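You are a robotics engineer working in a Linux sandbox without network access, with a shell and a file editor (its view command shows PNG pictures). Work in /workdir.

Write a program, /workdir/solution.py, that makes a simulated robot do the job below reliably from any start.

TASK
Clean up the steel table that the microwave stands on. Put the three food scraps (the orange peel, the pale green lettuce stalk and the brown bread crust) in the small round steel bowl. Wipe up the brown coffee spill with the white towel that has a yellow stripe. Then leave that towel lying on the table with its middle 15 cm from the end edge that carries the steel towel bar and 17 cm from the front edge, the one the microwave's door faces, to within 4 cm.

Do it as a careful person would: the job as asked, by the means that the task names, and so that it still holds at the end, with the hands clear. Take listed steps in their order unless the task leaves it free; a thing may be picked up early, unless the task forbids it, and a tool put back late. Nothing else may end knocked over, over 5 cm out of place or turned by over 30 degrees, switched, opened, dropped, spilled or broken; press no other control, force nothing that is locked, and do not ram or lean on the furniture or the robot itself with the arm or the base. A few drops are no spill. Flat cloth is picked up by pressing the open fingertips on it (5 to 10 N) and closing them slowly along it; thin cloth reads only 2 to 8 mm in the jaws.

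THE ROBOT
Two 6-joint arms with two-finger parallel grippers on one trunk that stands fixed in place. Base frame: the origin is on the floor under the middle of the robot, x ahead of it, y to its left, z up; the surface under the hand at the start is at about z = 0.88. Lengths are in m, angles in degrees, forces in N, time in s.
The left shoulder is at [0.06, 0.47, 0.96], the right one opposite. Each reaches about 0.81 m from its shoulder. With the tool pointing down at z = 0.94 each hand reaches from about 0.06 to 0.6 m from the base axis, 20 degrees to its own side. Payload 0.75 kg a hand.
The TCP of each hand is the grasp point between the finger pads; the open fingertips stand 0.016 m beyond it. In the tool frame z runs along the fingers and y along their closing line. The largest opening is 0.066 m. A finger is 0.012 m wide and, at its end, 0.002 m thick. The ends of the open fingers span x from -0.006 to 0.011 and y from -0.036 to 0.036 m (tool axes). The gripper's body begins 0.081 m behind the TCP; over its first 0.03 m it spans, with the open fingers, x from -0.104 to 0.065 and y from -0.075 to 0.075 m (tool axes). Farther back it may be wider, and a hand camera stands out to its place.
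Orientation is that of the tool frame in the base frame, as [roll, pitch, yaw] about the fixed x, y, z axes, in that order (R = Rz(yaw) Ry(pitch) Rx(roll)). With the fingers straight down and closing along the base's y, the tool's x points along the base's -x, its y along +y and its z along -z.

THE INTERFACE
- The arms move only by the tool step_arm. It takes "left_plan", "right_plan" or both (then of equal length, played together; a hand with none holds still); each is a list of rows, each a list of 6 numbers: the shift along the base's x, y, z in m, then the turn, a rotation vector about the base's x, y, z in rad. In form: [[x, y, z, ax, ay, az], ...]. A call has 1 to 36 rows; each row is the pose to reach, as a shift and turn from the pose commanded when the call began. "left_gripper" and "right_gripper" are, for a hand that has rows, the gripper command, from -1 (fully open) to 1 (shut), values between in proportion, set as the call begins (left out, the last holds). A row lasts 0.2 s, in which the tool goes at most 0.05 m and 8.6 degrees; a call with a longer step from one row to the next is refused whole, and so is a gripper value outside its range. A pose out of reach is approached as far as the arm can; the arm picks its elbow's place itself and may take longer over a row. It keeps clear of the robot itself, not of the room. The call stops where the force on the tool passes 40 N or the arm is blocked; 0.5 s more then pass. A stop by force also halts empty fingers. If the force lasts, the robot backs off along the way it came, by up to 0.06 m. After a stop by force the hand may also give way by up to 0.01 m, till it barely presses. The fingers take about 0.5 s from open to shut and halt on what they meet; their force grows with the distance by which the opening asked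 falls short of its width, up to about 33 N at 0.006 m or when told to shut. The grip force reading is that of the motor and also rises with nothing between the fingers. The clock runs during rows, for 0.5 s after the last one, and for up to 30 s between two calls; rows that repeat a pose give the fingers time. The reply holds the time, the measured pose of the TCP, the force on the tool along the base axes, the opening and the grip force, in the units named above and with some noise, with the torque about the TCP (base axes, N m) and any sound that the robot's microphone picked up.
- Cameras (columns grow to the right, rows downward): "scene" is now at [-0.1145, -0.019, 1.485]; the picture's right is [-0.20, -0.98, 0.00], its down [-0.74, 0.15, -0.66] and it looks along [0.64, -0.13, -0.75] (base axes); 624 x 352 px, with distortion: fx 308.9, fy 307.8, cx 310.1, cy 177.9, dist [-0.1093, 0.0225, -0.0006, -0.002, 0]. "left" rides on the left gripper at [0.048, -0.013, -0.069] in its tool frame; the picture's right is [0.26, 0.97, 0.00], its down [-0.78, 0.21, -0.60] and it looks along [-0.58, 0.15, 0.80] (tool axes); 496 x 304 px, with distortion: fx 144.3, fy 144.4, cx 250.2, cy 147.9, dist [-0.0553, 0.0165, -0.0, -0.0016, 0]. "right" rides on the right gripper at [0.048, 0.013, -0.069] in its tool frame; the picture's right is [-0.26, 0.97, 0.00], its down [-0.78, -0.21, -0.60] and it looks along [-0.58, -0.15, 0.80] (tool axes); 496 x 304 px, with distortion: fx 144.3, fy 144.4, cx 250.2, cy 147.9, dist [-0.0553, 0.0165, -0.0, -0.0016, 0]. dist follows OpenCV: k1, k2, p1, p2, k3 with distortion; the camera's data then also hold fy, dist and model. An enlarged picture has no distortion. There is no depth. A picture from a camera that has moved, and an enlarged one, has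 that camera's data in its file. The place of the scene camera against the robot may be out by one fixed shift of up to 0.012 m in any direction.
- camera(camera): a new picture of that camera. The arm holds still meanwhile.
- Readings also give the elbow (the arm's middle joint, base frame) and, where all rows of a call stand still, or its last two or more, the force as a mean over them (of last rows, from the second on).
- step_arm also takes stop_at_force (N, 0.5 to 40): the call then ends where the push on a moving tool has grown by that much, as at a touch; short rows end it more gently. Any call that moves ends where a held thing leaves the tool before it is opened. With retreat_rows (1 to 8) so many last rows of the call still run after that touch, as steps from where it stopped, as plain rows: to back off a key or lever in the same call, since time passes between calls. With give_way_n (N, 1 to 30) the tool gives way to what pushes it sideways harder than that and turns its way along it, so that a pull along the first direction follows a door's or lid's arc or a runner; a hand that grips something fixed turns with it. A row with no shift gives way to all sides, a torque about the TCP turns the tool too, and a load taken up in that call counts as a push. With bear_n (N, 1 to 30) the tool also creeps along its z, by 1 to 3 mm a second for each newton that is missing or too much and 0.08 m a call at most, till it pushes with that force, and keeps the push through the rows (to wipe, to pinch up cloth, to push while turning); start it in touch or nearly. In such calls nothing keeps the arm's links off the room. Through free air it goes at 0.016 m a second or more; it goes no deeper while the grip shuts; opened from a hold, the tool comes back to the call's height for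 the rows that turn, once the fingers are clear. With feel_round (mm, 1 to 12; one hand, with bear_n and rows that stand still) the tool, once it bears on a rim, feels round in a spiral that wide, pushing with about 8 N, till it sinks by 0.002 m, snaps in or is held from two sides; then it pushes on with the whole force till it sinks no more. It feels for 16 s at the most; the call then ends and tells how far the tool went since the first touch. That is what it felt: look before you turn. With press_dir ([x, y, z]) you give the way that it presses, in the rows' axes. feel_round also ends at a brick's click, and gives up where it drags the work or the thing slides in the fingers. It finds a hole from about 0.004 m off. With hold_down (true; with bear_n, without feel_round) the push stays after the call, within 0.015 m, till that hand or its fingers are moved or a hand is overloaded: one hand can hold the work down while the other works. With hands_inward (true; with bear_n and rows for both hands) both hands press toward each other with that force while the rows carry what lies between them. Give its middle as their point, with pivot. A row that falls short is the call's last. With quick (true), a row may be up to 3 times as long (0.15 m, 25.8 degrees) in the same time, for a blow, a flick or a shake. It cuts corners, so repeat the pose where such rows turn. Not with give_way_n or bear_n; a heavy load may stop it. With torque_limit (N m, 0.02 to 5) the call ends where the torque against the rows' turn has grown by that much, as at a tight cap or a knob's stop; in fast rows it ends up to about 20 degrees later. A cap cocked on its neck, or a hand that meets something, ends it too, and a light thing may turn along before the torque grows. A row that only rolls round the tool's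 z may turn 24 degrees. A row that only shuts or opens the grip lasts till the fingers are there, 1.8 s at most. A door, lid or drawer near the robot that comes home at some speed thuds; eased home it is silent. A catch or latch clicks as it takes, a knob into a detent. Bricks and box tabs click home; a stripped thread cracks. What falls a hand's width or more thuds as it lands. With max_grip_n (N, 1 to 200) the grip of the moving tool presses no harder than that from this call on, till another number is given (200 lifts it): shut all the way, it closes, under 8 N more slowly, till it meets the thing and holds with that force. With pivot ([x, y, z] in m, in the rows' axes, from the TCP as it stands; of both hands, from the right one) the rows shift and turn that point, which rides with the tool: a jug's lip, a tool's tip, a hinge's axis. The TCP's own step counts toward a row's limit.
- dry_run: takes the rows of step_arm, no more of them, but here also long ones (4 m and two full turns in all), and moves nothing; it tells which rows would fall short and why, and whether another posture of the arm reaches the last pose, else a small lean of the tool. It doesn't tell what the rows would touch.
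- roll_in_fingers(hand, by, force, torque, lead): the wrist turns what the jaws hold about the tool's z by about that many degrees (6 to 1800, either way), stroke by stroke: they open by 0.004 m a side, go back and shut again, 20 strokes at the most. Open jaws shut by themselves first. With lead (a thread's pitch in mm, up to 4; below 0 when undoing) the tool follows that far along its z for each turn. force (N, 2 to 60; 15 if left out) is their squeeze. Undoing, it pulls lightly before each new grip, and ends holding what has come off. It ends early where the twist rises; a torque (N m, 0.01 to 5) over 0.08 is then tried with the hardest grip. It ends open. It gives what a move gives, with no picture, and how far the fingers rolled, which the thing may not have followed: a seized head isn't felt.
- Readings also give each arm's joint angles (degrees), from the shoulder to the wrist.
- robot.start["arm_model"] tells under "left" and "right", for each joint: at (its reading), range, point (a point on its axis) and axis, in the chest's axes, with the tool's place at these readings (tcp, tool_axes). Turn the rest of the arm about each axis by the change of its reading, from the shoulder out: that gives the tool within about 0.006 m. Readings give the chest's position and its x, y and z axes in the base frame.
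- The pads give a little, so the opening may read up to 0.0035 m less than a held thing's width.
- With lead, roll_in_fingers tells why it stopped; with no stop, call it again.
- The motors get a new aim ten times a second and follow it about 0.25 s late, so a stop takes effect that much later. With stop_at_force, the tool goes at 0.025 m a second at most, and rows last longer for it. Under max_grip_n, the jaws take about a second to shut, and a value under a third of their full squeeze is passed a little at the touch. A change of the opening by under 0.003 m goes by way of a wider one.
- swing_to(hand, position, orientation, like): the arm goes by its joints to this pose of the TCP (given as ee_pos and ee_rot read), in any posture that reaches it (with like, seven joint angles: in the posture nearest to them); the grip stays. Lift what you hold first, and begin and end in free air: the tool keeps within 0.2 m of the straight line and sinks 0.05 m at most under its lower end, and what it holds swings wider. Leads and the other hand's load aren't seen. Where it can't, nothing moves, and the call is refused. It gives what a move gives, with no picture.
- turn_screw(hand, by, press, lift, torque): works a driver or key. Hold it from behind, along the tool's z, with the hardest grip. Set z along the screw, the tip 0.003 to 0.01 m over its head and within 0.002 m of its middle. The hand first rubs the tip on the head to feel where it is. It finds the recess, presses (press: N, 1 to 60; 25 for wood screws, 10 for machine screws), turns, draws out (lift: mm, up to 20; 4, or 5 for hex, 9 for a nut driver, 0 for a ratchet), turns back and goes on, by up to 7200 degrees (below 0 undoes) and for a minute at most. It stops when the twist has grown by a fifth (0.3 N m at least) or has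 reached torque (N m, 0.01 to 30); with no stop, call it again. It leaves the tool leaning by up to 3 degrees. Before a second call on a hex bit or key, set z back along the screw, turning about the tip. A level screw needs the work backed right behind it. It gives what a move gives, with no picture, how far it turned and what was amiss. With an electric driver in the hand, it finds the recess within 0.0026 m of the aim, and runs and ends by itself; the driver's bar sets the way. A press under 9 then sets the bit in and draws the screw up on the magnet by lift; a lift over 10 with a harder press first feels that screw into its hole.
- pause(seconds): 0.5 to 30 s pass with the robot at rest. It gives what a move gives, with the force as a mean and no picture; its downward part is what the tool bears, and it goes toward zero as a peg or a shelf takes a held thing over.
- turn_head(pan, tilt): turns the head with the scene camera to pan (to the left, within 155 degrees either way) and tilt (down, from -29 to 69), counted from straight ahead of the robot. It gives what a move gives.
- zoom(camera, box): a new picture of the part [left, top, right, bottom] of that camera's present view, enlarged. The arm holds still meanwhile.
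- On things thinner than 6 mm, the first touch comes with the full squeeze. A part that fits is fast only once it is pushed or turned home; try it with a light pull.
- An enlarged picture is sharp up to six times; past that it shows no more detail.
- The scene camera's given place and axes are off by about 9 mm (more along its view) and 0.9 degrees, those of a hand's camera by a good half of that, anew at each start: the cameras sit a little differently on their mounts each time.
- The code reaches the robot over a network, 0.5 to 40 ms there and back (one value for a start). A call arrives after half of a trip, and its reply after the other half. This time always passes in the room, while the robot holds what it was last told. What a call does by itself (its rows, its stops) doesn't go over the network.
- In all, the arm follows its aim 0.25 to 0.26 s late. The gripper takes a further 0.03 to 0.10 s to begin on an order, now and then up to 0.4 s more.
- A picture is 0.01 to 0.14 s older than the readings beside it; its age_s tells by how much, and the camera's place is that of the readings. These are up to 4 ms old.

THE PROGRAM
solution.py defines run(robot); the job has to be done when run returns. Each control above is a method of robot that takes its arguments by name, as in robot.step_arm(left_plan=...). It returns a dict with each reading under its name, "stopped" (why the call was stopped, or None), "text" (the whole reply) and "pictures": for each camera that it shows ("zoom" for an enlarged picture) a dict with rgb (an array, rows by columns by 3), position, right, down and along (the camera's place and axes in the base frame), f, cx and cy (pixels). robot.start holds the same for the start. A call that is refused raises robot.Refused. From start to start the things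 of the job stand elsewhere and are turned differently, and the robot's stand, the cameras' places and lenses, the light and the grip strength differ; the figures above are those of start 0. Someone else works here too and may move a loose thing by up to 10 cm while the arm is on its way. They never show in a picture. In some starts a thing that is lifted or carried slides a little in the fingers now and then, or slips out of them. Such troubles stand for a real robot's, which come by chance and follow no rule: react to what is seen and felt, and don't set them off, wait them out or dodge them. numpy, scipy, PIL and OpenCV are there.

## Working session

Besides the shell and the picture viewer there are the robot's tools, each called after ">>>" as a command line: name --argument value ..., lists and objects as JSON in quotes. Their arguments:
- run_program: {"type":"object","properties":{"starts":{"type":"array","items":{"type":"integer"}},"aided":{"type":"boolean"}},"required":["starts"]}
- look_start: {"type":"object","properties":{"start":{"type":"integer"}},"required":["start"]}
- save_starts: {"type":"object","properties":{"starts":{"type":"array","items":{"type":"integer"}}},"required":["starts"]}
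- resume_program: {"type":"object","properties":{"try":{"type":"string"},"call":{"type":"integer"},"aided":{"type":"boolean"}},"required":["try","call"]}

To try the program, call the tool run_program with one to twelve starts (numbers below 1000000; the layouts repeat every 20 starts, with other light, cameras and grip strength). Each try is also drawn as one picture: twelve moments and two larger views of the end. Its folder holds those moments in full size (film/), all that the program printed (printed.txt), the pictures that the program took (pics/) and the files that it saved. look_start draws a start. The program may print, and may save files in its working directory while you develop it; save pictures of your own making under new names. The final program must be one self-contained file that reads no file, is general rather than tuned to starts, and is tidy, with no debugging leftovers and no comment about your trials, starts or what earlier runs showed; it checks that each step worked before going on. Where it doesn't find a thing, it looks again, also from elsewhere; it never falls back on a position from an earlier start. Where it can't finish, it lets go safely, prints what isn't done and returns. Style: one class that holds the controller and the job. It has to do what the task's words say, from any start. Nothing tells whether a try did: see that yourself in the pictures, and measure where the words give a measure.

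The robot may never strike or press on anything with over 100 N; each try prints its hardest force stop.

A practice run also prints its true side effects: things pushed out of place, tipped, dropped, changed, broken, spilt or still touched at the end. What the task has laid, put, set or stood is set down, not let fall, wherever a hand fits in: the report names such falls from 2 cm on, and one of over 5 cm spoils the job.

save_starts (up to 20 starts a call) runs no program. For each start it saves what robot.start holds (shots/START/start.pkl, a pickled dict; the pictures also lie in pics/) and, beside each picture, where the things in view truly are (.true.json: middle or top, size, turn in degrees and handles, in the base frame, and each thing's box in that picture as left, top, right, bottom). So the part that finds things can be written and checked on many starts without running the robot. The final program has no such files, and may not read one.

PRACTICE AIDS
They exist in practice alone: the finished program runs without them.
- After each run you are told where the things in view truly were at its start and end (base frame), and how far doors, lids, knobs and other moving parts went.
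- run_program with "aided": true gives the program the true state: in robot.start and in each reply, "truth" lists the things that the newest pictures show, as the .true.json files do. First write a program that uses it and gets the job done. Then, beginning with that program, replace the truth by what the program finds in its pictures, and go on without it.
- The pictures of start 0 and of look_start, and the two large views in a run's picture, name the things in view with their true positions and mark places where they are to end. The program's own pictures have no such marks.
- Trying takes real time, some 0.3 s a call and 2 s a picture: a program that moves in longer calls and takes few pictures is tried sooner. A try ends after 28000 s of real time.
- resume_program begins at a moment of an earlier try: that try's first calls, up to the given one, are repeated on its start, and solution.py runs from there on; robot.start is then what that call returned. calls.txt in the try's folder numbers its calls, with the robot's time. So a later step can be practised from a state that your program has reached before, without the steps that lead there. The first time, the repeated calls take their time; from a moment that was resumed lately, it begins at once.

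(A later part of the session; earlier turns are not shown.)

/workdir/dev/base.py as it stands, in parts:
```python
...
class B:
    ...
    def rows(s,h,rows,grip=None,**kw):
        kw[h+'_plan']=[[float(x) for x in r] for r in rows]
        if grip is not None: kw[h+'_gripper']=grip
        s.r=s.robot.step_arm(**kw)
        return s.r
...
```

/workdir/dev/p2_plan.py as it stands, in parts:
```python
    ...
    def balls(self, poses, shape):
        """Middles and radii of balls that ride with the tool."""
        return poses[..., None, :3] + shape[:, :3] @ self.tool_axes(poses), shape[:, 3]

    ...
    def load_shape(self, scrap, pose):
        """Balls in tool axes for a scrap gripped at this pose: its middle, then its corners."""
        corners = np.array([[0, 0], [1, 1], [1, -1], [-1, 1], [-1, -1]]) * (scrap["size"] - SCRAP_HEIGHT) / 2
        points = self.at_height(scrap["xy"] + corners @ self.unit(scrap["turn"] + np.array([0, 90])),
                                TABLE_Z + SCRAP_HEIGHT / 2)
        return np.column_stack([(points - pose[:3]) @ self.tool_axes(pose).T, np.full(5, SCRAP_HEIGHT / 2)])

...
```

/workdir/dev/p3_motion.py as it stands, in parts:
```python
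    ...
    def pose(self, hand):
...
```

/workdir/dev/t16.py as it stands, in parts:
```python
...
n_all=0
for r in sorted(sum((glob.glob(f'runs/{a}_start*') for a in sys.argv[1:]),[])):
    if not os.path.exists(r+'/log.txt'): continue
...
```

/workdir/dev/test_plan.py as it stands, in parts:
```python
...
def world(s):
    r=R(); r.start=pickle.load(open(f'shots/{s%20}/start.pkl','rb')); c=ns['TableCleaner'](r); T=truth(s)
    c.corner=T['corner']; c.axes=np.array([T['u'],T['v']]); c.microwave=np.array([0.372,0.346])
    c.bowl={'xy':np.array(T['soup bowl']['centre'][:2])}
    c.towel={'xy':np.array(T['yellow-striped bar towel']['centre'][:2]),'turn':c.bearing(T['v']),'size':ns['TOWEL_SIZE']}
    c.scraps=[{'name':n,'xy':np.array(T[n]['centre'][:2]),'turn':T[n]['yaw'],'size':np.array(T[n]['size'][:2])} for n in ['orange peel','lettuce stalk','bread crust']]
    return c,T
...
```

```bash
cd /workdir && awk '$2>150 && $2<300' runs/035_start615/calls.txt | awk '{printf "%s:%s:%s ", $1,$2,substr($4,1,1)}'; echo; ls runs/035_start615/pics/*.png | xargs -n1 basename | tr '\n' ' '; echo; grep -n "STOP" -B3 -A3 runs/036_start615/log.txt | cut -c1-250; grep -h "^put_in_bowl\|^ABOVE" -A0 runs/036_start615/log.txt | cut -c1-250
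```

```text
107:151.4:s 108:157.9:s 109:157.9:c 110:158.1:z 111:159.8:s 112:159.8:c 113:160.0:z 114:161.6:s 115:163.1:s 116:164.6:s 117:165.8:s 118:166.5:s 119:169.4:s 120:170.5:s 121:172.0:s 122:176.1:s 123:176.1:z 124:177.7:s 125:179.2:s 126:180.7:s 127:182.2:s 128:183.7:s 129:185.2:s 130:186.6:s 131:187.5:s 132:191.9:s 133:193.0:s 134:194.5:s 135:196.1:s 136:197.4:s 137:198.7:s 138:200.0:s 139:201.3:s 140:202.4:s 141:203.8:s 142:211.1:s 143:211.2:z 144:211.2:z 145:211.2:z 146:214.6:s 147:222.1:s 148:222.1:c 149:222.2:z 150:223.9:s 151:223.9:c 152:224.1:z 153:225.1:s 154:226.6:s 155:228.1:s 156:229.6:s 157:230.8:s 158:231.9:s 159:232.6:s 160:235.5:s 161:236.6:s 162:237.8:s 163:241.8:s 164:241.8:z 165:243.4:s 166:244.9:s 167:246.4:s 168:247.9:s 169:249.3:s 170:250.4:s 171:251.5:s 172:252.6:s 173:253.7:s 174:254.8:s 175:256.4:s 176:260.1:s 177:260.1:z 178:261.8:s 179:263.3:s 180:264.8:s 181:265.9:s 182:267.1:s 183:268.2:s 184:269.3:s 185:270.8:s 186:275.8:s 187:276.7:s 188:277.8:s 189:278.9:s 190:280.4:s 191:282.0:s 192:283.5:s 193:285.0:s 194:286.5:s 195:287.6:s 196:288.8:s 197:289.9:s 198:291.0:s 199:292.3:s 200:293.4:s 201:294.5:s 
000_left.png 000_right.png 000_scene.png 005_scene.png 007_scene.png 008_zoom.png 009_left.png 010_right.png 011_zoom.png 012_zoom.png 013_zoom.png 017_right.png 018_zoom.png 020_right.png 021_zoom.png 023_right.png 024_zoom.png 038_zoom.png 059_zoom.png 060_zoom.png 061_zoom.png 065_right.png 066_zoom.png 068_right.png 069_zoom.png 086_zoom.png 097_zoom.png 108_zoom.png 125_zoom.png 126_zoom.png 127_zoom.png 131_right.png 132_zoom.png 134_right.png 135_zoom.png 147_zoom.png 170_zoom.png 171_zoom.png 172_zoom.png 175_right.png 176_zoom.png 179_right.png 180_zoom.png 193_zoom.png 207_zoom.png 236_zoom.png 237_zoom.png 238_zoom.png 239_zoom.png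 240_zoom.png 241_zoom.png 242_zoom.png 246_right.png 247_zoom.png 277_zoom.png 278_right.png 280_zoom.png 281_right.png 283_zoom.png 284_zoom.png 285_zoom.png 286_zoom.png 287_zoom.png 288_zoom.png 289_zoom.png 293_right.png 294_zoom.png 315_zoom.png 316_right.png 318_zoom.png 319_right.png 321_zoom.png 322_zoom.png 323_zoom.png 
402-  #191 t278.2 r n3 d[0. 0. 0.] {'bear_n': 8, 'right_gripper': 1.0} [0.3962, -0.2391, 0.9024] [-179.9, 17.5, -132.8] F [-1.7, -2.6, 11.4] w 0.0065 7.5  
403-  #192 t279.4 r n3 d[0. 0. 0.] {'bear_n': 8, 'right_gripper': 1.0} [0.3962, -0.2391, 0.9023] [-179.9, 17.5, -132.8] F [-1.1, -1.4, 14.2] w 0.0065 7.7  
404-pinch_towel ['right'] -> None 
405:  #193 t280.6 r n15 d[ 158. -143.    1.] {'bear_n': 5} [0.4056, -0.2453, 0.9044] [179.4, 17.5, -132.8] F [7.7, 3.6, 4.4] w 0.0055 4.9 STOP stopped in row 4 (right hand): the force on the tool passed its limit at 40 
406-  #194 t283.0 r n5 d[0. 0. 0.] {'right_gripper': -1.0} [0.4057, -0.2455, 0.9043] [179.6, 17.4, -133.0] F [-0.7, 0.0, 0.1] w 0.0655 0.2  
407-  #195 t284.5 r n5 d[ 2.  2. 68.]  [0.4049, -0.2428, 0.9601] [179.3, 17.2, -132.3] F [0.1, -0.8, -9.0] w 0.0655 0.1  
408-  #196 t286.0 r n3 d[0. 0. 0.] {'right_gripper': 1.0} [0.4049, -0.2427, 0.9624] [179.3, 17.5, -132.3] F [8.2, 5.3, -3.2] w 0.0 20.0  
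--
465-  #220 t317.8 r n10 d[0. 0. 0.] {'bear_n': 8, 'right_gripper': -1.0} [0.4069, -0.2441, 0.9029] [179.7, 17.6, -131.5] F [1.7, 0.0, 12.4] w 0.0658 0.0  
466-  #221 t319.1 r n3 d[0. 0. 0.] {'bear_n': 8, 'right_gripper': -0.52} [0.4062, -0.2429, 0.9028] [179.5, 17.7, -131.3] F [0.9, 0.3, 15.2] w 0.05 0.7  
467-  #222 t321.3 r n3 d[0. 0. 0.] {'bear_n': 8, 'right_gripper': 0.0} [0.4068, -0.2428, 0.9027] [179.6, 17.9, -131.5] F [-3.8, -0.4, 7.9] w 0.032 2.8  
468:  #223 t322.4 r n3 d[0. 0. 0.] {'bear_n': 8, 'right_gripper': 0.52} [0.4076, -0.2425, 0.9031] [179.7, 18.2, -131.2] F [4.8, 3.5, 4.5] w 0.0185 0.0 STOP stopped in row 2 (right hand): the held thing left the tool; the commanded  
469-  #224 t324.4 r n3 d[0. 0. 0.] {'bear_n': 8, 'right_gripper': 1.0} [0.4107, -0.2406, 0.9024] [-179.8, 19.5, -131.2] F [-0.5, -0.7, 14.3] w 0.0035 25.9  
470-  #225 t325.5 r n3 d[0. 0. 0.] {'bear_n': 8, 'right_gripper': 1.0} [0.4107, -0.2406, 0.9023] [-179.8, 19.5, -131.2] F [0.1, -0.6, 13.8] w 0.0035 26.2  
471-pinch_towel ['right'] -> None 
ABOVE right [0.5813, -0.0155, 0.9779, 40.7876, 46.393] [0.6045, 0.0031]
--
put_in_bowl ['right'] -> None [[-0.0184, -0.016, 0.9043]]
--
ABOVE right [0.6029, 0.0193, 0.9787, 41.4708, 55.5635] [0.6001, -0.0009]
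--
put_in_bowl ['right'] -> None [[-0.0184, -0.016, 0.9043], [0.0109, 0.0271, 0.9194]]
--
ABOVE right [0.6093, -0.0167, 0.9838, 55.9284, 51.4249] [0.5958, 0.0069]
--
ABOVE right [0.5709, -0.014, 0.9799, 41.7203, 45.8135] [0.5958, 0.0069]
--
ABOVE right [0.5991, -0.024, 0.9811, 41.9563, 51.536] [0.5958, 0.0069]
--
ABOVE right [0.5638, 0.0159, 0.9806, 41.6807, 51.1992] [0.5958, 0.0069]
--
put_in_bowl ['right'] -> None [[-0.0184, -0.016, 0.9043], [0.0109, 0.0271, 0.9194], [0.0184, -0.0173, 0.9203], [-0.018, -0.0157, 0.9221], [0.0087, -0.0259, 0.92], [-0.0261, 0.0107, 0.926]]
```

```bash
cd /workdir && n=$(grep -n "^ABOVE" runs/036_start615/log.txt | sed -n 3p | cut -d: -f1); sed -n "$((n-22)),$((n+75))p" runs/036_start615/log.txt | grep -v "^calibrate\|find_bowl\|check_bowl" | sed 's/, (.yellow.*//' | cut -c1-215
```

```text
      truth [('orange', [0.461, -0.085, 0.887], -104.0), ('soup b', [0.597, 0.012, 0.906], -60.0), ('lettuc', [0.584, 0.001, 0.9], -138.0), ('bread ', [0.61, 0.031, 0.91], -45.0)
   seen [([0.464, -0.085], [50, 36], 1)]
   seen [([0.463, -0.086], [49, 36], 1)]
check_scrap ['right', {'xy': [0.463, -0.0856], 'turn': 76.2058, 'size': [0.0489, 0.031], 'whole': True}] -> None [0.0172, -0.0032]
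  #110 t166.7 r n5 d[1. 2. 0.] {'bear_n': 3} [0.4594, -0.085, 0.9169] [179.2, 12.4, -102.0] F [4.4, 2.0, 5.9] w 0.066 0.0  
  #111 t168.2 r n5 d[-0.  0.  0.] {'bear_n': 3} [0.4589, -0.0858, 0.9027] [179.3, 12.3, -101.9] F [0.5, 0.6, 5.2] w 0.066 0.1  
  #112 t169.3 r n3 d[0. 0. 0.] {'bear_n': 3} [0.4594, -0.0855, 0.9003] [179.5, 12.6, -101.8] F [12.1, 8.0, 15.9] w 0.066 0.1  
sink ['right', [0.4624, -0.0878, 0.8979, 75.1784, 12.0]] -> 0.0019 
  #113 t170.0 r n1 d[ 0.  0. 25.]  [0.4566, -0.0875, 0.9062] [178.5, 11.6, -102.0] F [-12.4, -11.0, -4.2] w 0.066 0.1  
  #114 t173.2 r n6 d[0. 0. 0.] {'max_grip_n': 15, 'right_gripper': 1.0} [0.4564, -0.0877, 0.908] [178.6, 11.3, -102.1] F [-12.6, -11.8, 0.5] w 0.0323 14.5  
  #115 t174.3 r n3 d[ 4.  4. 45.]  [0.4612, -0.0833, 0.9362] [179.3, 12.3, -101.6] F [-1.1, -0.7, -7.6] w 0.0323 14.2  
  #116 t175.4 r n3 d[ -8. -14.  22.]  [0.4554, -0.0919, 0.9652] [179.9, 12.9, -101.5] F [18.7, 16.5, 1.4] w 0.0323 14.4  
pick_up ['right', {'xy': [0.463, -0.0856], 'turn': 76.2058, 'size': [0.0489, 0.031], 'whole': True}] -> None 
  #117 t177.9 r n9 d[124.  33.  -6.]  [0.5768, -0.0586, 0.9761] [-178.2, 48.9, -120.3] F [1.7, 0.9, 5.5] w 0.0323 14.6  
travel ['right', [0.5806, -0.0602, 0.98, 56.665, 50.0]] -> None 
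  #118 zoom {'camera': 'scene', 'box': [187, 160, 316, 248]}
      truth [('orange', [0.581, -0.043, 0.96], -123.0), ('soup b', [0.597, 0.012, 0.906], -60.0), ('lettuc', [0.584, 0.001, 0.9], -138.0), ('bread ', [0.61, 0.031, 0.91], -45.0)
  #119 t179.7 r n5 d[33. 45. 14.]  [0.6137, -0.0173, 0.9848] [-177.5, 52.1, -119.9] F [-26.5, -17.9, -4.3] w 0.0323 14.2  
  #120 t180.6 r n2 d[-10.  -2.   6.]  [0.6055, -0.0189, 0.9626] [-178.8, 50.5, -120.9] F [29.6, 18.4, 0.2] w 0.0323 14.5  
  #121 t181.5 r n2 d[ 4.  4. 23.]  [0.6078, -0.0151, 0.9849] [-177.4, 51.8, -119.9] F [-5.7, -3.4, -7.9] w 0.0323 14.2  
ABOVE right [0.6093, -0.0167, 0.9838, 55.9284, 51.4249] [0.5958, 0.0069]
  #122 camera {'camera': 'right'}
      truth [('orange', [0.613, 0.001, 0.969], -123.0), ('soup b', [0.597, 0.012, 0.906], -60.0), ('lettuc', [0.584, 0.001, 0.9], -138.0), ('bread ', [0.61, 0.031, 0.91], -45.0)
  #123 t183.0 r n5 d[-1. -1.  0.] {'bear_n': 3} [0.6068, -0.0142, 0.9733] [-177.6, 52.1, -119.8] F [27.0, 18.6, 1.9] w 0.0323 14.5  
  #124 t184.6 r n5 d[-0. -2.  0.] {'bear_n': 3} [0.605, -0.0148, 0.9596] [-177.6, 52.1, -119.6] F [25.4, 17.6, -0.3] w 0.0323 14.2  
  #125 t186.2 r n5 d[ 1. -2.  0.] {'bear_n': 3} [0.6052, -0.0172, 0.949] [-177.4, 52.4, -119.5] F [21.6, 15.2, 0.6] w 0.0323 14.3  
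  #126 t187.7 r n5 d[1. 0. 0.] {'bear_n': 3} [0.6068, -0.017, 0.947] [-176.7, 53.4, -118.9] F [14.4, 9.0, 4.2] w 0.0323 14.8  
  #127 t189.2 r n5 d[ 0. -0.  0.] {'bear_n': 3} [0.608, -0.0162, 0.944] [-176.6, 54.5, -119.2] F [13.7, 9.5, 6.2] w 0.0323 14.0  
  #128 t190.7 r n5 d[-0. -1.  0.] {'bear_n': 3} [0.6086, -0.0162, 0.9434] [-176.9, 55.1, -119.7] F [17.9, 14.3, 7.5] w 0.0323 14.3  
  #129 t192.2 r n5 d[0. 0. 0.] {'bear_n': 3} [0.6089, -0.0164, 0.9433] [-176.8, 55.2, -119.7] F [16.5, 11.8, 7.7] w 0.0323 15.0  
sink ['right', [0.6081, -0.0184, 0.916, 56.665, 50.0]] -> 0.0261 
  #130 t193.8 r n5 d[ 3.  3. 91.]  [0.612, -0.0157, 0.9931] [-175.7, 55.3, -118.1] F [-0.8, -0.9, -9.0] w 0.0323 14.6  
  #131 t195.7 r n6 d[-82. -33. -35.]  [0.5315, -0.0491, 0.9718] [-177.9, 43.3, -134.6] F [17.2, 13.9, -1.9] w 0.0323 14.7  
travel ['right', [0.5343, -0.0478, 0.98, 41.665, 45.0]] -> None 
  #132 zoom {'camera': 'scene', 'box': [187, 160, 316, 248]}
      truth [('orange', [0.538, -0.037, 0.956], -137.0), ('soup b', [0.597, 0.012, 0.906], -60.0), ('lettuc', [0.585, 0.003, 0.9], -139.0), ('bread ', [0.612, 0.031, 0.91], -44.0)
  #133 t197.2 r n5 d[ 43.  40. -10.]  [0.5691, -0.0127, 0.9794] [-178.5, 45.6, -135.0] F [-19.4, -17.6, -4.4] w 0.0323 14.3  
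ABOVE right [0.5709, -0.014, 0.9799, 41.7203, 45.8135] [0.5958, 0.0069]
  #134 camera {'camera': 'right'}
      truth [('orange', [0.577, 0.0, 0.964], -137.0), ('soup b', [0.597, 0.012, 0.906], -60.0), ('lettuc', [0.585, 0.003, 0.9], -139.0), ('bread ', [0.612, 0.031, 0.91], -44.0)
  #135 t198.8 r n5 d[ 1. -0.  0.] {'bear_n': 3} [0.5701, -0.0118, 0.9715] [-178.5, 46.1, -135.0] F [3.6, 3.5, 5.7] w 0.0323 14.8  
  #136 t200.3 r n5 d[-0. -1.  0.] {'bear_n': 3} [0.5702, -0.0117, 0.9571] [-178.5, 46.1, -135.0] F [3.3, 4.2, 7.1] w 0.0323 14.4  
  #137 t201.8 r n5 d[-0. -1.  0.] {'bear_n': 3} [0.5697, -0.0127, 0.946] [-178.6, 46.2, -135.1] F [3.4, 4.0, 6.2] w 0.0323 14.6  
  #138 t203.3 r n5 d[ 0. -1.  0.] {'bear_n': 3} [0.5705, -0.0129, 0.945] [-178.6, 46.5, -135.1] F [4.7, 5.7, 6.8] w 0.0323 14.5  
  #139 t204.8 r n5 d[0. 0. 0.] {'bear_n': 3} [0.5708, -0.013, 0.9445] [-178.6, 46.6, -135.1] F [2.6, 4.2, 7.2] w 0.0323 14.7  
sink ['right', [0.5717, -0.0146, 0.928, 41.665, 45.0]] -> 0.017 
  #140 t206.4 r n5 d[ 3.  4. 85.]  [0.5745, -0.0103, 0.9881] [-178.6, 47.1, -134.9] F [-1.2, 0.4, -8.8] w 0.0323 14.5  
  #141 t208.1 r n5 d[-19. -51. -26.]  [0.5551, -0.0589, 0.9734] [-178.5, 48.1, -135.4] F [18.0, 15.9, -1.1] w 0.0323 14.9  
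travel ['right', [0.5598, -0.0586, 0.98, 41.665, 50.0]] -> None 
  #142 zoom {'camera': 'scene', 'box': [187, 160, 316, 248]}
      truth [('orange', [0.562, -0.045, 0.959], -137.0), ('soup b', [0.597, 0.011, 0.906], -60.0), ('lettuc', [0.588, 0.004, 0.899], -138.0), ('bread ', [0.613, 0.032, 0.91], -42.0)
  #143 t209.6 r n5 d[ 46.  38. -12.]  [0.5979, -0.023, 0.9808] [-177.9, 51.4, -134.5] F [-22.3, -15.7, -3.8] w 0.0323 15.0  
ABOVE right [0.5991, -0.024, 0.9811, 41.9563, 51.536] [0.5958, 0.0069]
  #144 camera {'camera': 'right'}
      truth [('orange', [0.606, -0.008, 0.967], -137.0), ('soup b', [0.597, 0.011, 0.906], -60.0), ('lettuc', [0.588, 0.004, 0.899], -138.0), ('bread ', [0.613, 0.032, 0.91], -42.0)
  #145 t211.2 r n5 d[-1. -1.  0.] {'bear_n': 3} [0.598, -0.0229, 0.9707] [-178.0, 51.6, -134.5] F [2.1, 3.5, 3.9] w 0.0323 14.4  
  #146 t212.7 r n5 d[-1. -1.  0.] {'bear_n': 3} [0.5967, -0.024, 0.9578] [-177.9, 51.8, -134.5] F [3.8, 3.5, 6.2] w 0.0323 14.5  
  #147 t214.2 r n5 d[-0. -0.  0.] {'bear_n': 3} [0.5967, -0.0244, 0.9481] [-178.0, 51.9, -134.6] F [4.0, 3.8, 5.7] w 0.0323 14.1  
  #148 t215.5 r n4 d[0. 0. 0.] {'bear_n': 3} [0.5968, -0.0243, 0.9427] [-178.1, 52.1, -134.7] F [4.2, 4.8, 7.3] w 0.0323 14.4  
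  #149 t216.6 r n3 d[0. 0. 0.] {'bear_n': 3} [0.5971, -0.0242, 0.9423] [-178.2, 52.3, -134.8] F [5.0, 5.6, 6.9] w 0.0323 14.4  
  #150 t217.8 r n3 d[0. 0. 0.] {'bear_n': 3} [0.5976, -0.0241, 0.9419] [-178.1, 52.5, -134.9] F [7.3, 7.2, 7.7] w 0.0323 14.3  
  #151 t218.9 r n3 d[0. 0. 0.] {'bear_n': 3} [0.5977, -0.0241, 0.9417] [-178.2, 52.6, -134.9] F [3.4, 3.0, 7.6] w 0.0323 14.2  
sink ['right', [0.5972, -0.0253, 0.934, 41.665, 50.0]] -> 0.008 
  #152 t220.4 r n5 d[ 3.  4. 90.]  [0.6023, -0.0218, 0.9896] [-177.4, 52.9, -134.2] F [-0.5, -0.2, -9.1] w 0.0323 14.4  
  #153 t222.1 r n5 d[-80.  -2. -30.]  [0.5226, -0.0249, 0.9729] [-178.5, 48.5, -135.6] F [16.8, 16.7, -0.6] w 0.0323 14.3  
travel ['right', [0.5266, -0.0212, 0.98, 41.665, 50.0]] -> None 
  #154 zoom {'camera': 'scene', 'box': [187, 160, 316, 248]}
      truth [('orange', [0.529, -0.011, 0.959], -137.0), ('soup b', [0.597, 0.011, 0.906], -60.0), ('lettuc', [0.589, 0.005, 0.898], -139.0), ('bread ', [0.614, 0.032, 0.911], -44.0)
  #155 t223.8 r n5 d[ 44.  42. -12.]  [0.5624, 0.0167, 0.9798] [-178.3, 50.9, -135.1] F [-20.1, -19.2, -4.7] w 0.0323 14.3  
ABOVE right [0.5638, 0.0159, 0.9806, 41.6807, 51.1992] [0.5958, 0.0069]
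  #156 camera {'camera': 'right'}
      truth [('orange', [0.57, 0.031, 0.966], -137.0), ('soup b', [0.597, 0.011, 0.906], -60.0), ('lettuc', [0.589, 0.005, 0.898], -139.0), ('bread ', [0.614, 0.032, 0.911], -44.0)
  #157 t225.3 r n5 d[ 0. -3.  0.] {'bear_n': 3} [0.5628, 0.0167, 0.9712] [-178.2, 51.3, -134.9] F [4.5, 4.3, 6.4] w 0.0323 14.5  
  #158 t226.8 r n5 d[-0. -3.  0.] {'bear_n': 3} [0.5625, 0.014, 0.957] [-178.2, 51.3, -134.9] F [3.9, 4.6, 6.6] w 0.0323 14.6  
  #159 t228.3 r n5 d[ 0. -1.  0.] {'bear_n': 3} [0.5627, 0.0127, 0.9439] [-178.2, 51.4, -134.9] F [2.2, 3.5, 4.6] w 0.0323 14.6  
  #160 t229.4 r n3 d[0. 0. 0.] {'bear_n': 3} [0.5629, 0.0126, 0.9407] [-178.2, 51.4, -134.9] F [3.8, 3.8, 6.4] w 0.0323 14.8  
  #161 t230.6 r n3 d[0. 0. 0.] {'bear_n': 3} [0.5625, 0.0124, 0.9382] [-178.3, 51.5, -135.0] F [5.0, 4.6, 6.1] w 0.0323 14.4  
  #162 t231.7 r n3 d[0. 0. 0.] {'bear_n': 3} [0.5628, 0.0125, 0.9381] [-178.4, 51.6, -135.1] F [3.4, 3.9, 7.8] w 0.0323 14.0  
  #163 t232.8 r n3 d[0. 0. 0.] {'bear_n': 3} [0.563, 0.0126, 0.936] [-178.4, 51.6, -135.1] F [2.6, 3.0, 6.5] w 0.0323 14.2  
  #164 t233.9 r n3 d[0. 0. 0.] {'bear_n': 3} [0.5628, 0.0124, 0.9344] [-178.4, 51.6, -135.2] F [-0.6, 0.0, 6.0] w 0.0323 14.4  
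sink ['right', [0.5639, 0.012, 0.934, 41.665, 50.0]] -> 0.0011 
  #165 t236.1 r n3 d[0. 0. 0.] {'right_gripper': -0.34} [0.563, 0.0123, 0.9346] [-178.5, 51.6, -135.3] F [-1.4, -2.2, -0.4] w 0.044 0.1  
  #166 t237.6 r n5 d[ 3.  4. 96.]  [0.5673, 0.0163, 0.9905] [-178.0, 52.1, -134.5] F [-1.2, -0.7, -8.6] w 0.0442 0.1  
put_in_bowl ['right'] -> None [[-0.0184, -0.016, 0.9043], [0.0109, 0.0271, 0.9194], [0.0184, -0.0173, 0.9203], [-0.018, -0.0157, 0.9221], [0.0087, -0.0259, 0.92], [-0.0261, 0.0107, 0.926]]
  #167 t245.4 r n36 d[-421. -722.  136.]  [0.1478, -0.7091, 1.1651] [-177.8, 2.7, 114.5] F [2.3, -4.3, 2.1] w 0.0442 0.1  
  #168 zoom {'camera': 'scene', 'box': [216, 151, 427, 308]}
      truth [('orange', [0.568, 0.028, 0.919], -149.0), ('soup b', [0.59, 0.012, 0.906], -66.0), ('lettuc', [0.584, 0.005, 0.898], -142.0), ('bread ', [0.612, 0.031, 0.911], -50.0)
  #169 zoom {'camera': 'scene', 'box': [141, 128, 320, 237]}
      truth [('orange', [0.568, 0.028, 0.919], -149.0), ('soup b', [0.59, 0.012, 0.906], -66.0), ('lettuc', [0.584, 0.005, 0.898], -142.0), ('bread ', [0.612, 0.031, 0.911], -50.0)
  #170 zoom {'camera': 'scene', 'box': [131, 117, 451, 326]}
```

```bash
cd /workdir && cat > dev/t18.py <<'EOF'
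import sys,re; sys.path.insert(0,'dev')
from test_plan import *
c,_=world(0); rows=[]
for r in sorted(sum((glob.glob(f'runs/{a}_start*') for a in ['027','028','029','030','033','036']),[])):
    if not os.path.exists(r+'/log.txt'): continue
    L=open(r+'/log.txt').read().split('\n'); z=None; held=None
    for i,l in enumerate(L):
        m=re.match(r"  #\d+ t[\d.]+ [lr] n\d+ d\[.*?\] (\{.*?\})? ?\[([-\d.]+), ([-\d.]+), ([-\d.]+)\]",l)
        if m:
            z=float(m.group(4))
            if m.group(1) and 'max_grip_n\': 15' in m.group(1): zg=z
        if l.startswith('sink [') : a=eval(l[5:l.index('->')]); pose=np.array(a[1]); left=float(l.split('->')[1]); zs=z
        if l.startswith('pick_up ['):
            sc=eval(l[8:l.index('->')])[1]; sc={k:np.array(v) for k,v in sc.items()}; held=(c.load_shape(sc,pose),zg-zs,left,pose[4]); n=0
        if l.startswith('ABOVE'):
            p=np.array(eval(l[l.index('['):l.index(']')+1])); za=z; n+=1
            tl=[x for x in L[i+1:i+3] if 'truth' in x]
            if not tl: tz=None; continue
            T=[t for t in eval(tl[0].split('truth')[1]) if t[0] in('orange','lettuc','bread ') and t[1][2]>0.94]
            tz=(T[0][0],T[0][1][2]) if T else None; pts=c.balls(p,held[0])[0]
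        if l.startswith('put_in_bowl [') and tz:
            fin=None
            for x in L[i:i+8]:
                if 'truth' in x:
                    for t in eval(x.split('truth')[1]):
                        if t[0]==tz[0]: fin=t[1][2]
            rows.append((r[5:],tz[0],n,held[1]*1e3,held[2]*1e3,(tz[1]-pts[0,2])*1e3,(pts[0,2]-pts[:,2].min())*1e3,(pts[0,2]+zs-za-0.88)*1e3,(tz[1]+zs-za-0.88)*1e3,(fin-0.88)*1e3 if fin else np.nan,p[4],held[3]))
A=np.array([r[2:] for r in rows],float); print(len(A))
n,lift,left,err,tilt,mz,tz,fin,ld,lg=A.T
print('err mean/sd',err.mean(),err.std(),'lift',lift.mean(),lift.std())
for name,X in [('lift',[lift]),('lift,left',[lift,left]),('lift,left,ld,lg',[lift,left,ld,lg])]:
    X=np.column_stack(X+[np.ones(len(A))]); k=np.linalg.lstsq(X,err,rcond=None)[0]; print(name,k.round(2),(err-X@k).std().round(2))
ok=np.isfinite(fin); hi=ok&(mz>40)
for name,X in [('mz',[mz]),('mz,lift',[mz,lift]),('mz,lift,tilt',[mz,lift,tilt])]:
    X=np.column_stack(X+[np.ones(len(A))]); k=np.linalg.lstsq(X[hi],fin[hi],rcond=None)[0]; print('fin',name,k.round(2),(fin-X@k)[hi].std().round(2))
print('tries',np.bincount(n.astype(int)),'fall max',np.nanmax(tz-fin))
print('run name n lift left err tilt model true final leanD leanG')
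for r in rows:
    if r[2]>1 or r[7]>45 or r[9]>38: print(r[0],r[1],r[2],*[f'{x:.0f}' for x in r[3:]])
EOF
python3 dev/t18.py
```

```text
161
err mean/sd -0.7172123650483678 3.744691226308553 lift 0.7242236024844757 2.145854776117967
lift [-0.86 -0.09] 3.26
lift,left [-0.86 -0.61  0.12] 3.11
lift,left,ld,lg [-0.89 -0.67  0.   -0.02  0.57] 3.09
fin mz [ 0.23 23.42] 6.72
fin mz,lift [ 0.3  -0.6  20.97] 6.56
fin mz,lift,tilt [ 0.28 -0.4  -0.36 24.09] 6.41
tries [  0 142  13   5   1] fall max 24.600000000000065
run name n lift left err tilt model true final leanD leanG
027_start202 orange 2 -0 1 -1 3 48 47 28 11 0
027_start214 lettuc 2 3 2 -1 8 48 46 42 10 32
027_start215 orange 1 6 2 -0 13 48 48 27 57 8
027_start216 lettuc 1 0 -1 6 11 33 38 38 28 0
028_start300 lettuc 1 1 -3 2 4 41 43 38 50 40
028_start303 orange 2 6 1 -12 12 42 31 20 41 0
028_start304 orange 3 -0 1 -7 10 45 38 37 21 52
028_start305 bread  3 0 3 -4 2 47 43 33 51 40
028_start306 bread  2 -0 0 -5 12 48 43 34 0 52
028_start307 lettuc 2 4 -0 -3 16 43 40 39 61 12
028_start308 lettuc 1 0 0 1 0 47 48 32 10 0
028_start311 bread  1 1 -0 4 4 43 47 47 28 48
028_start312 orange 1 1 -0 -0 12 45 45 31 41 0
028_start317 bread  3 -1 1 0 2 47 47 46 56 44
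028_start318 bread  1 -0 -2 1 6 37 39 39 28 52
029_start305 bread  1 5 2 -7 3 47 40 35 56 40
029_start411 bread  1 -1 1 5 4 40 45 46 28 48
030_start501 lettuc 1 -0 0 3 11 48 51 26 29 0
030_start502 orange 1 1 1 1 8 45 46 35 28 0
030_start505 lettuc 2 4 2 -7 8 38 31 21 56 36
030_start506 bread  2 0 1 -1 7 45 44 33 20 48
030_start507 bread  3 4 1 -5 8 51 46 34 61 20
030_start509 lettuc 2 -0 0 1 8 49 50 27 21 0
030_start511 bread  1 -2 1 15 10 40 54 45 -0 48
033_start510 bread  1 -0 -2 2 1 43 44 46 50 48
033_start512 orange 2 0 0 -4 10 42 38 34 36 0
033_start514 lettuc 1 -0 2 -2 8 46 44 31 28 48
033_start515 orange 1 9 1 -5 10 47 42 30 46 8
033_start515 bread  3 -1 1 -6 3 53 48 35 55 44
033_start517 bread  2 3 1 1 2 46 46 45 51 40
033_start519 orange 2 4 4 -3 6 50 47 37 20 0
033_start530 bread  2 0 -3 -3 1 50 47 33 41 44
036_start615 orange 4 8 2 -8 10 49 41 39 51 12
036_start619 orange 2 -0 4 -7 6 50 44 39 28 8
```

```bash
cd /workdir && for f in runs/033_start510 runs/033_start519 runs/036_start615 runs/036_start607; do echo "== $f"; n=$(grep -n "pick_up TROUBLE the fingers closed" $f/log.txt | head -1 | cut -d: -f1); sed -n "$((n-19)),$((n+7))p" $f/log.txt | grep -v "^calibrate\|find_bowl\|check_bowl\|#[0-9]* zoom\|#[0-9]* camera" | sed 's/, (.yellow.*//' | uniq | cut -c1-200; done
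```

```text
== runs/033_start510
      truth [('orange', [0.688, 0.176, 0.896], 67.0), ('soup b', [0.68, 0.178, 0.906], 100.0), ('lettuc', [0.409, -0.011, 0.888], 33.0), ('bread ', [0.665, -0.175, 0.889], -60.0)
   seen [([0.397, -0.02], [61, 25], 1)]
   seen [([0.396, -0.021], [60, 26], 1), ([0.655, -0.186], [67, 32], 1)]
check_scrap ['left', {'xy': [0.3962, -0.0214], 'turn': 31.0617, 'size': [0.0618, 0.0264], 'whole': True}] -> None [-0.0188, -0.0015]
  #55 t94.5 l n6 d[ 32.  18. -40.]  [0.3999, -0.0162, 0.9354] [177.9, 49.9, -170.8] F [-0.7, -0.7, 4.6] w 0.0657 0.1  
      truth [('orange', [0.688, 0.176, 0.896], 67.0), ('soup b', [0.68, 0.178, 0.906], 100.0), ('lettuc', [0.453, -0.038, 0.888], 31.0), ('bread ', [0.665, -0.175, 0.889], -60.0)
   seen [([0.441, -0.047], [60, 27], 1)]
   seen []
check_scrap ['left', {'xy': [0.3962, -0.0214], 'turn': 31.0617, 'size': [0.0618, 0.0264], 'whole': True}] -> None [-0.0188, -0.0015]
  #58 t96.4 l n5 d[ 1. -2.  0.] {'bear_n': 3} [0.4016, -0.0181, 0.9216] [178.0, 49.9, -170.8] F [0.3, -5.2, 4.3] w 0.0657 0.1  
  #59 t97.9 l n5 d[ 0. -0.  0.] {'bear_n': 3} [0.4021, -0.0177, 0.9079] [178.1, 50.0, -170.6] F [1.2, -3.9, 5.0] w 0.0657 0.0  
  #60 t99.1 l n3 d[0. 0. 0.] {'bear_n': 3} [0.4022, -0.0181, 0.9008] [178.3, 50.1, -170.4] F [1.8, -5.7, 7.0] w 0.0655 0.1  
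sink ['left', [0.3882, -0.023, 0.8989, 11.0617, 48.0]] -> -0.0029 
  #61 t99.8 l n1 d[0. 0. 7.]  [0.4023, -0.0181, 0.9008] [178.2, 50.1, -170.6] F [0.8, -4.6, 2.8] w 0.0657 0.1  
  #62 t103.8 l n6 d[0. 0. 0.] {'max_grip_n': 15, 'left_gripper': 1.0} [0.4021, -0.0163, 0.9003] [177.1, 49.9, -171.3] F [-3.8, 5.8, 1.3] w 0.0 0.1  
pick_up TROUBLE the fingers closed on nothing
  #63 t105.7 l n5 d[0. 0. 0.] {'left_gripper': -1.0} [0.4024, -0.0161, 0.9011] [177.3, 50.1, -171.0] F [-1.5, 2.3, 2.7] w 0.0652 0.0  
  #64 t107.0 l n4 d[ 2. -5. 55.]  [0.404, -0.0216, 0.9307] [179.9, 50.4, -169.2] F [-0.6, 1.6, -8.1] w 0.0655 0.0  
free_hand ['left'] -> None 
  #65 t114.9 l n36 d[-208.  708.  212.]  [0.2006, 0.6879, 1.1711] [177.7, 0.7, -122.6] F [3.7, 2.6, 0.4] w 0.0655 0.1  
  #66 t116.0 l n3 d[-63.  30.   0.]  [0.1383, 0.7184, 1.1712] [178.3, 1.1, -106.8] F [4.7, 10.0, 8.7] w 0.0655 0.0  
      truth [('orange', [0.688, 0.176, 0.896], 67.0), ('soup b', [0.68, 0.178, 0.906], 100.0), ('lettuc', [0.455, -0.041, 0.888], 35.0), ('bread ', [0.665, -0.175, 0.889], -60.0)
== runs/033_start519
  #101 t176.5 l n4 d[-11.  -0. -39.]  [0.2801, 0.0653, 0.9283] [-179.6, -3.0, -165.4] F [0.6, -2.5, 6.1] w 0.0661 0.0  
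      truth [('orange', [0.298, 0.001, 0.887], 16.0), ('soup b', [0.391, 0.224, 0.906], 5.0), ('lettuc', [0.411, 0.21, 0.902], 146.0), ('bread ', [0.376, 0.238, 0.908], -127.0)
   seen [([0.29, 0.006], [37, 35], 1)]
   seen [([0.289, 0.006], [37, 35], 1)]
check_scrap ['left', {'xy': [0.2871, 0.0672], 'turn': 14.9583, 'size': [0.0506, 0.0343], 'whole': True}] -> None [0.0068, 0.0017]
  #104 t178.3 l n5 d[-1. -2.  0.] {'bear_n': 3} [0.2788, 0.0643, 0.9178] [-179.6, -3.0, -165.4] F [2.7, -2.5, 6.6] w 0.0661 0.0  
  #105 t179.8 l n5 d[ 0. -1.  0.] {'bear_n': 3} [0.2793, 0.0628, 0.9082] [-179.6, -3.0, -165.3] F [1.9, -1.6, 5.8] w 0.0661 0.0  
  #106 t181.1 l n4 d[0. 0. 0.] {'bear_n': 3} [0.2794, 0.0627, 0.9024] [-179.6, -3.0, -165.3] F [1.3, -2.0, 7.4] w 0.0661 0.1  
  #107 t182.2 l n3 d[0. 0. 0.] {'bear_n': 3} [0.2791, 0.0629, 0.8992] [-179.7, -3.0, -165.2] F [0.7, 0.8, 6.7] w 0.0661 0.1  
  #108 t183.3 l n3 d[0. 0. 0.] {'bear_n': 3} [0.2793, 0.0625, 0.8991] [-179.5, -3.1, -165.2] F [2.7, -3.6, 12.8] w 0.0653 0.0  
  #109 t184.4 l n3 d[0. 0. 0.] {'bear_n': 3} [0.2793, 0.0626, 0.8991] [-179.5, -3.1, -165.2] F [0.2, 0.2, 6.4] w 0.0655 0.1  
  #110 t185.6 l n3 d[0. 0. 0.] {'bear_n': 3} [0.2793, 0.0627, 0.8991] [-179.5, -3.1, -165.2] F [1.1, 0.2, 9.9] w 0.0655 0.1  
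sink ['left', [0.2871, 0.0672, 0.896, 14.9583, 0.0]] -> 0.0031 
  #111 t186.3 l n1 d[0. 0. 8.]  [0.2779, 0.0649, 0.8997] [179.7, -3.4, -165.2] F [-5.3, 11.1, -3.6] w 0.0661 0.0  
  #112 t191.0 l n6 d[0. 0. 0.] {'max_grip_n': 15, 'left_gripper': 1.0} [0.2781, 0.0643, 0.901] [179.7, -3.3, -165.1] F [2.4, -2.2, 2.3] w 0.0 3.1  
pick_up TROUBLE the fingers closed on nothing
  #113 t192.9 l n5 d[0. 0. 0.] {'left_gripper': -1.0} [0.2778, 0.0641, 0.901] [179.7, -3.4, -165.1] F [-1.8, 3.6, 0.6] w 0.0661 0.0  
  #114 t194.0 l n3 d[ 2. -4. 39.]  [0.2784, 0.0608, 0.9243] [-179.1, -3.4, -165.4] F [-0.4, 0.8, -7.9] w 0.0661 0.1  
free_hand ['left'] -> None 
  #115 t201.8 l n36 d[-65. 609. 229.]  [0.2192, 0.6673, 1.1703] [-175.8, -0.9, -129.8] F [7.1, 8.6, 10.0] w 0.0661 0.0  
  #116 t202.9 l n3 d[-61.  36.   0.]  [0.1561, 0.7056, 1.1699] [-175.6, -0.7, -113.4] F [4.5, 7.9, 7.1] w 0.0661 0.0  
      truth [('orange', [0.298, 0.001, 0.887], 16.0), ('soup b', [0.391, 0.224, 0.906], 5.0), ('lettuc', [0.411, 0.21, 0.902], 146.0), ('bread ', [0.376, 0.238, 0.908], -127.0)
== runs/036_start615
      truth [('orange', [0.461, -0.085, 0.887], -104.0), ('soup b', [0.597, 0.012, 0.906], -59.0), ('lettuc', [0.584, 0.001, 0.901], -136.0), ('bread ', [0.675, -0.373, 0.889], -116.0)
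   seen [([0.676, -0.364], [43, 43], 1)]
   seen [([0.672, -0.342], [43, 42], 1), ([0.473, -0.084], [68, 33], 0)]
check_scrap ['right', {'xy': [0.6717, -0.3421], 'turn': 146.47, 'size': [0.0403, 0.0382], 'whole': True}] -> None [0.0222, -0.0109]
  #56 t81.3 r n5 d[  7.  23. -38.]  [0.6642, -0.3443, 0.9355] [-178.8, 41.1, -119.8] F [4.7, -1.7, 5.2] w 0.066 0.1  
      truth [('orange', [0.461, -0.085, 0.887], -104.0), ('soup b', [0.597, 0.012, 0.906], -59.0), ('lettuc', [0.584, 0.001, 0.901], -136.0), ('bread ', [0.686, -0.416, 0.889], -115.0)
   seen []
   seen [([0.694, -0.418], [48, 32], 0)]
check_scrap ['right', {'xy': [0.6717, -0.3421], 'turn': 146.47, 'size': [0.0403, 0.0382], 'whole': True}] -> None [0.0222, -0.0109]
  #59 t83.1 r n5 d[ 3. -1.  0.] {'bear_n': 3} [0.6663, -0.3436, 0.9214] [-178.9, 41.2, -120.1] F [5.8, -0.5, 6.3] w 0.066 0.1  
  #60 t84.6 r n5 d[ 1. -1.  0.] {'bear_n': 3} [0.6671, -0.3433, 0.9101] [-179.1, 41.2, -120.0] F [3.8, 0.0, 6.0] w 0.066 0.0  
  #61 t85.7 r n3 d[0. 0. 0.] {'bear_n': 3} [0.6668, -0.3433, 0.9021] [-179.0, 41.2, -120.0] F [1.6, -0.2, 5.5] w 0.066 0.1  
sink ['right', [0.6678, -0.348, 0.8993, 56.47, 40.0]] -> 0.0001 
  #62 t86.4 r n1 d[0. 0. 4.]  [0.6669, -0.3434, 0.9021] [-179.0, 41.2, -120.0] F [-6.1, 0.2, 3.4] w 0.066 0.1  
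  #63 t90.5 r n6 d[0. 0. 0.] {'max_grip_n': 15, 'right_gripper': 1.0} [0.6668, -0.3445, 0.9021] [-179.6, 41.0, -120.4] F [-20.2, -1.0, 0.5] w 0.0 0.1  
pick_up TROUBLE the fingers closed on nothing
  #64 t92.5 r n5 d[0. 0. 0.] {'right_gripper': -1.0} [0.6672, -0.3441, 0.9022] [-179.4, 41.0, -120.4] F [2.6, -1.4, 5.0] w 0.0653 0.1  
  #65 t93.6 r n3 d[ 7.  0. 56.]  [0.6738, -0.3446, 0.9306] [-178.0, 41.4, -119.5] F [-2.1, -1.0, -8.4] w 0.0658 0.1  
free_hand ['right'] -> None 
  #66 t100.2 r n30 d[-531. -358.  207.]  [0.1471, -0.7021, 1.167] [-176.3, -2.2, 116.4] F [3.6, -6.9, 6.8] w 0.0658 0.1  
      truth [('orange', [0.461, -0.085, 0.887], -104.0), ('soup b', [0.597, 0.012, 0.906], -59.0), ('lettuc', [0.584, 0.001, 0.901], -136.0), ('bread ', [0.686, -0.416, 0.889], -115.0)
== runs/036_start607
   seen [([0.453, -0.055], [60, 25], 1), ([0.551, -0.196], [41, 35], 1)]
check_scrap ['left', {'xy': [0.4533, -0.0546], 'turn': 104.0137, 'size': [0.0625, 0.0262], 'whole': True}] -> None [0.0031, -0.0039]
  #91 t145.6 l n5 d[ -1. -28. -31.]  [0.4554, -0.05, 0.9375] [179.6, 37.0, 110.1] F [-5.2, 6.9, 2.1] w 0.066 0.0  
      truth [('orange', [0.598, 0.09, 0.894], 30.0), ('soup b', [0.601, 0.093, 0.906], 130.0), ('lettuc', [0.512, -0.084, 0.888], -75.0), ('bread ', [0.552, -0.185, 0.889], -103.0)
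   seen []
   seen [([0.514, -0.094], [66, 24], 1), ([0.56, -0.207], [50, 43], 1)]
check_scrap ['left', {'xy': [0.4533, -0.0546], 'turn': 104.0137, 'size': [0.0625, 0.0262], 'whole': True}] -> None [0.0031, -0.0039]
  #94 t147.4 l n5 d[-2. -0.  0.] {'bear_n': 3} [0.4547, -0.052, 0.93] [179.1, 37.8, 109.8] F [5.2, -4.5, 7.3] w 0.066 0.1  
  #95 t148.9 l n5 d[-1.  1.  0.] {'bear_n': 3} [0.4538, -0.0511, 0.9191] [179.0, 37.8, 109.7] F [4.7, -4.2, 6.9] w 0.066 0.1  
  #96 t150.4 l n5 d[-0.  1.  0.] {'bear_n': 3} [0.4532, -0.0507, 0.91] [179.0, 37.8, 109.8] F [4.7, -5.8, 6.5] w 0.066 0.0  
  #97 t151.5 l n3 d[0. 0. 0.] {'bear_n': 3} [0.4525, -0.0502, 0.9065] [179.1, 37.8, 109.8] F [4.2, -5.4, 6.0] w 0.066 0.0  
  #98 t152.7 l n3 d[0. 0. 0.] {'bear_n': 3} [0.4527, -0.0504, 0.903] [179.1, 37.8, 109.8] F [5.4, -4.3, 6.0] w 0.066 0.1  
sink ['left', [0.4512, -0.0484, 0.8994, -70.9863, 36.0]] -> 0.0019 
  #99 t153.4 l n1 d[0. 0. 6.]  [0.4521, -0.0498, 0.9023] [179.2, 37.5, 109.8] F [-5.5, 6.6, 0.2] w 0.066 0.1  
  #100 t157.9 l n6 d[0. 0. 0.] {'max_grip_n': 15, 'left_gripper': 1.0} [0.4513, -0.0496, 0.9019] [179.5, 37.1, 110.0] F [-4.0, 5.8, 1.6] w 0.0 20.2  
pick_up TROUBLE the fingers closed on nothing
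  #101 t160.3 l n5 d[0. 0. 0.] {'left_gripper': -1.0} [0.451, -0.0491, 0.9015] [179.4, 36.9, 109.9] F [3.1, -2.8, 0.9] w 0.066 0.1  
  #102 t161.4 l n3 d[ 5. -6. 60.]  [0.456, -0.0548, 0.9337] [178.8, 38.2, 109.5] F [-0.9, 1.4, -8.6] w 0.066 0.0  
free_hand ['left'] -> None 
  #103 t169.2 l n36 d[-255.  738.  200.]  [0.2068, 0.682, 1.1674] [175.2, 2.8, -125.8] F [7.5, 8.6, 12.8] w 0.066 0.1  
  #104 t170.3 l n3 d[-60.  31.   0.]  [0.1455, 0.713, 1.1678] [175.6, 3.4, -110.2] F [4.4, 9.1, 9.7] w 0.066 0.1  
      truth [('orange', [0.598, 0.09, 0.894], 30.0), ('soup b', [0.601, 0.093, 0.906], 130.0), ('lettuc', [0.512, -0.084, 0.888], -75.0), ('bread ', [0.552, -0.185, 0.889], -103.0)
```

```bash
cd /workdir && cat > dev/t19.py <<'EOF'
import re,glob,os,numpy as np
tot=0
for r in sorted(sum((glob.glob(f'runs/{a}_start*') for a in ['027','028','029','030','033','036']),[])):
    if not os.path.exists(r+'/log.txt'): continue
    L=open(r+'/log.txt').read().split('\n')
    for i,l in enumerate(L):
        if l.startswith('check_scrap [') and L[i-1].startswith('   seen') and any('bear_n' in x for x in L[i+1:i+3]):
            tot+=1
            sc=eval(l[12:l.index('->')])[1]; xy=np.array(sc['xy']); seen=[np.array(s[0]) for k in(1,2) for s in eval(L[i-k][8:])]
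            if any(np.linalg.norm(s-xy)<0.016 for s in seen): continue
            T=[np.array(t[1][:2]) for t in eval([x for x in L[i-6:i] if 'truth' in x][-1].split('truth')[1]) if t[0] in('orange','lettuc','bread ')]
            near=[(round(np.linalg.norm(s-xy),3),round(min(np.linalg.norm(s-t) for t in T),3)) for s in seen if np.linalg.norm(s-xy)<0.12]
            print(r[5:],'true dist',round(min(np.linalg.norm(xy-t) for t in T),3),[tuple(map(float,n)) for n in near])
print(tot)
EOF
python3 dev/t19.py
```

```text
029_start308 true dist 0.095 []
030_start505 true dist 0.063 [(0.058, 0.006), (0.055, 0.009)]
030_start509 true dist 0.059 [(0.059, 0.004)]
033_start510 true dist 0.059 [(0.052, 0.015)]
033_start519 true dist 0.067 [(0.061, 0.01), (0.061, 0.009)]
036_start607 true dist 0.066 [(0.072, 0.01)]
036_start615 true dist 0.075 [(0.079, 0.008)]
126
```

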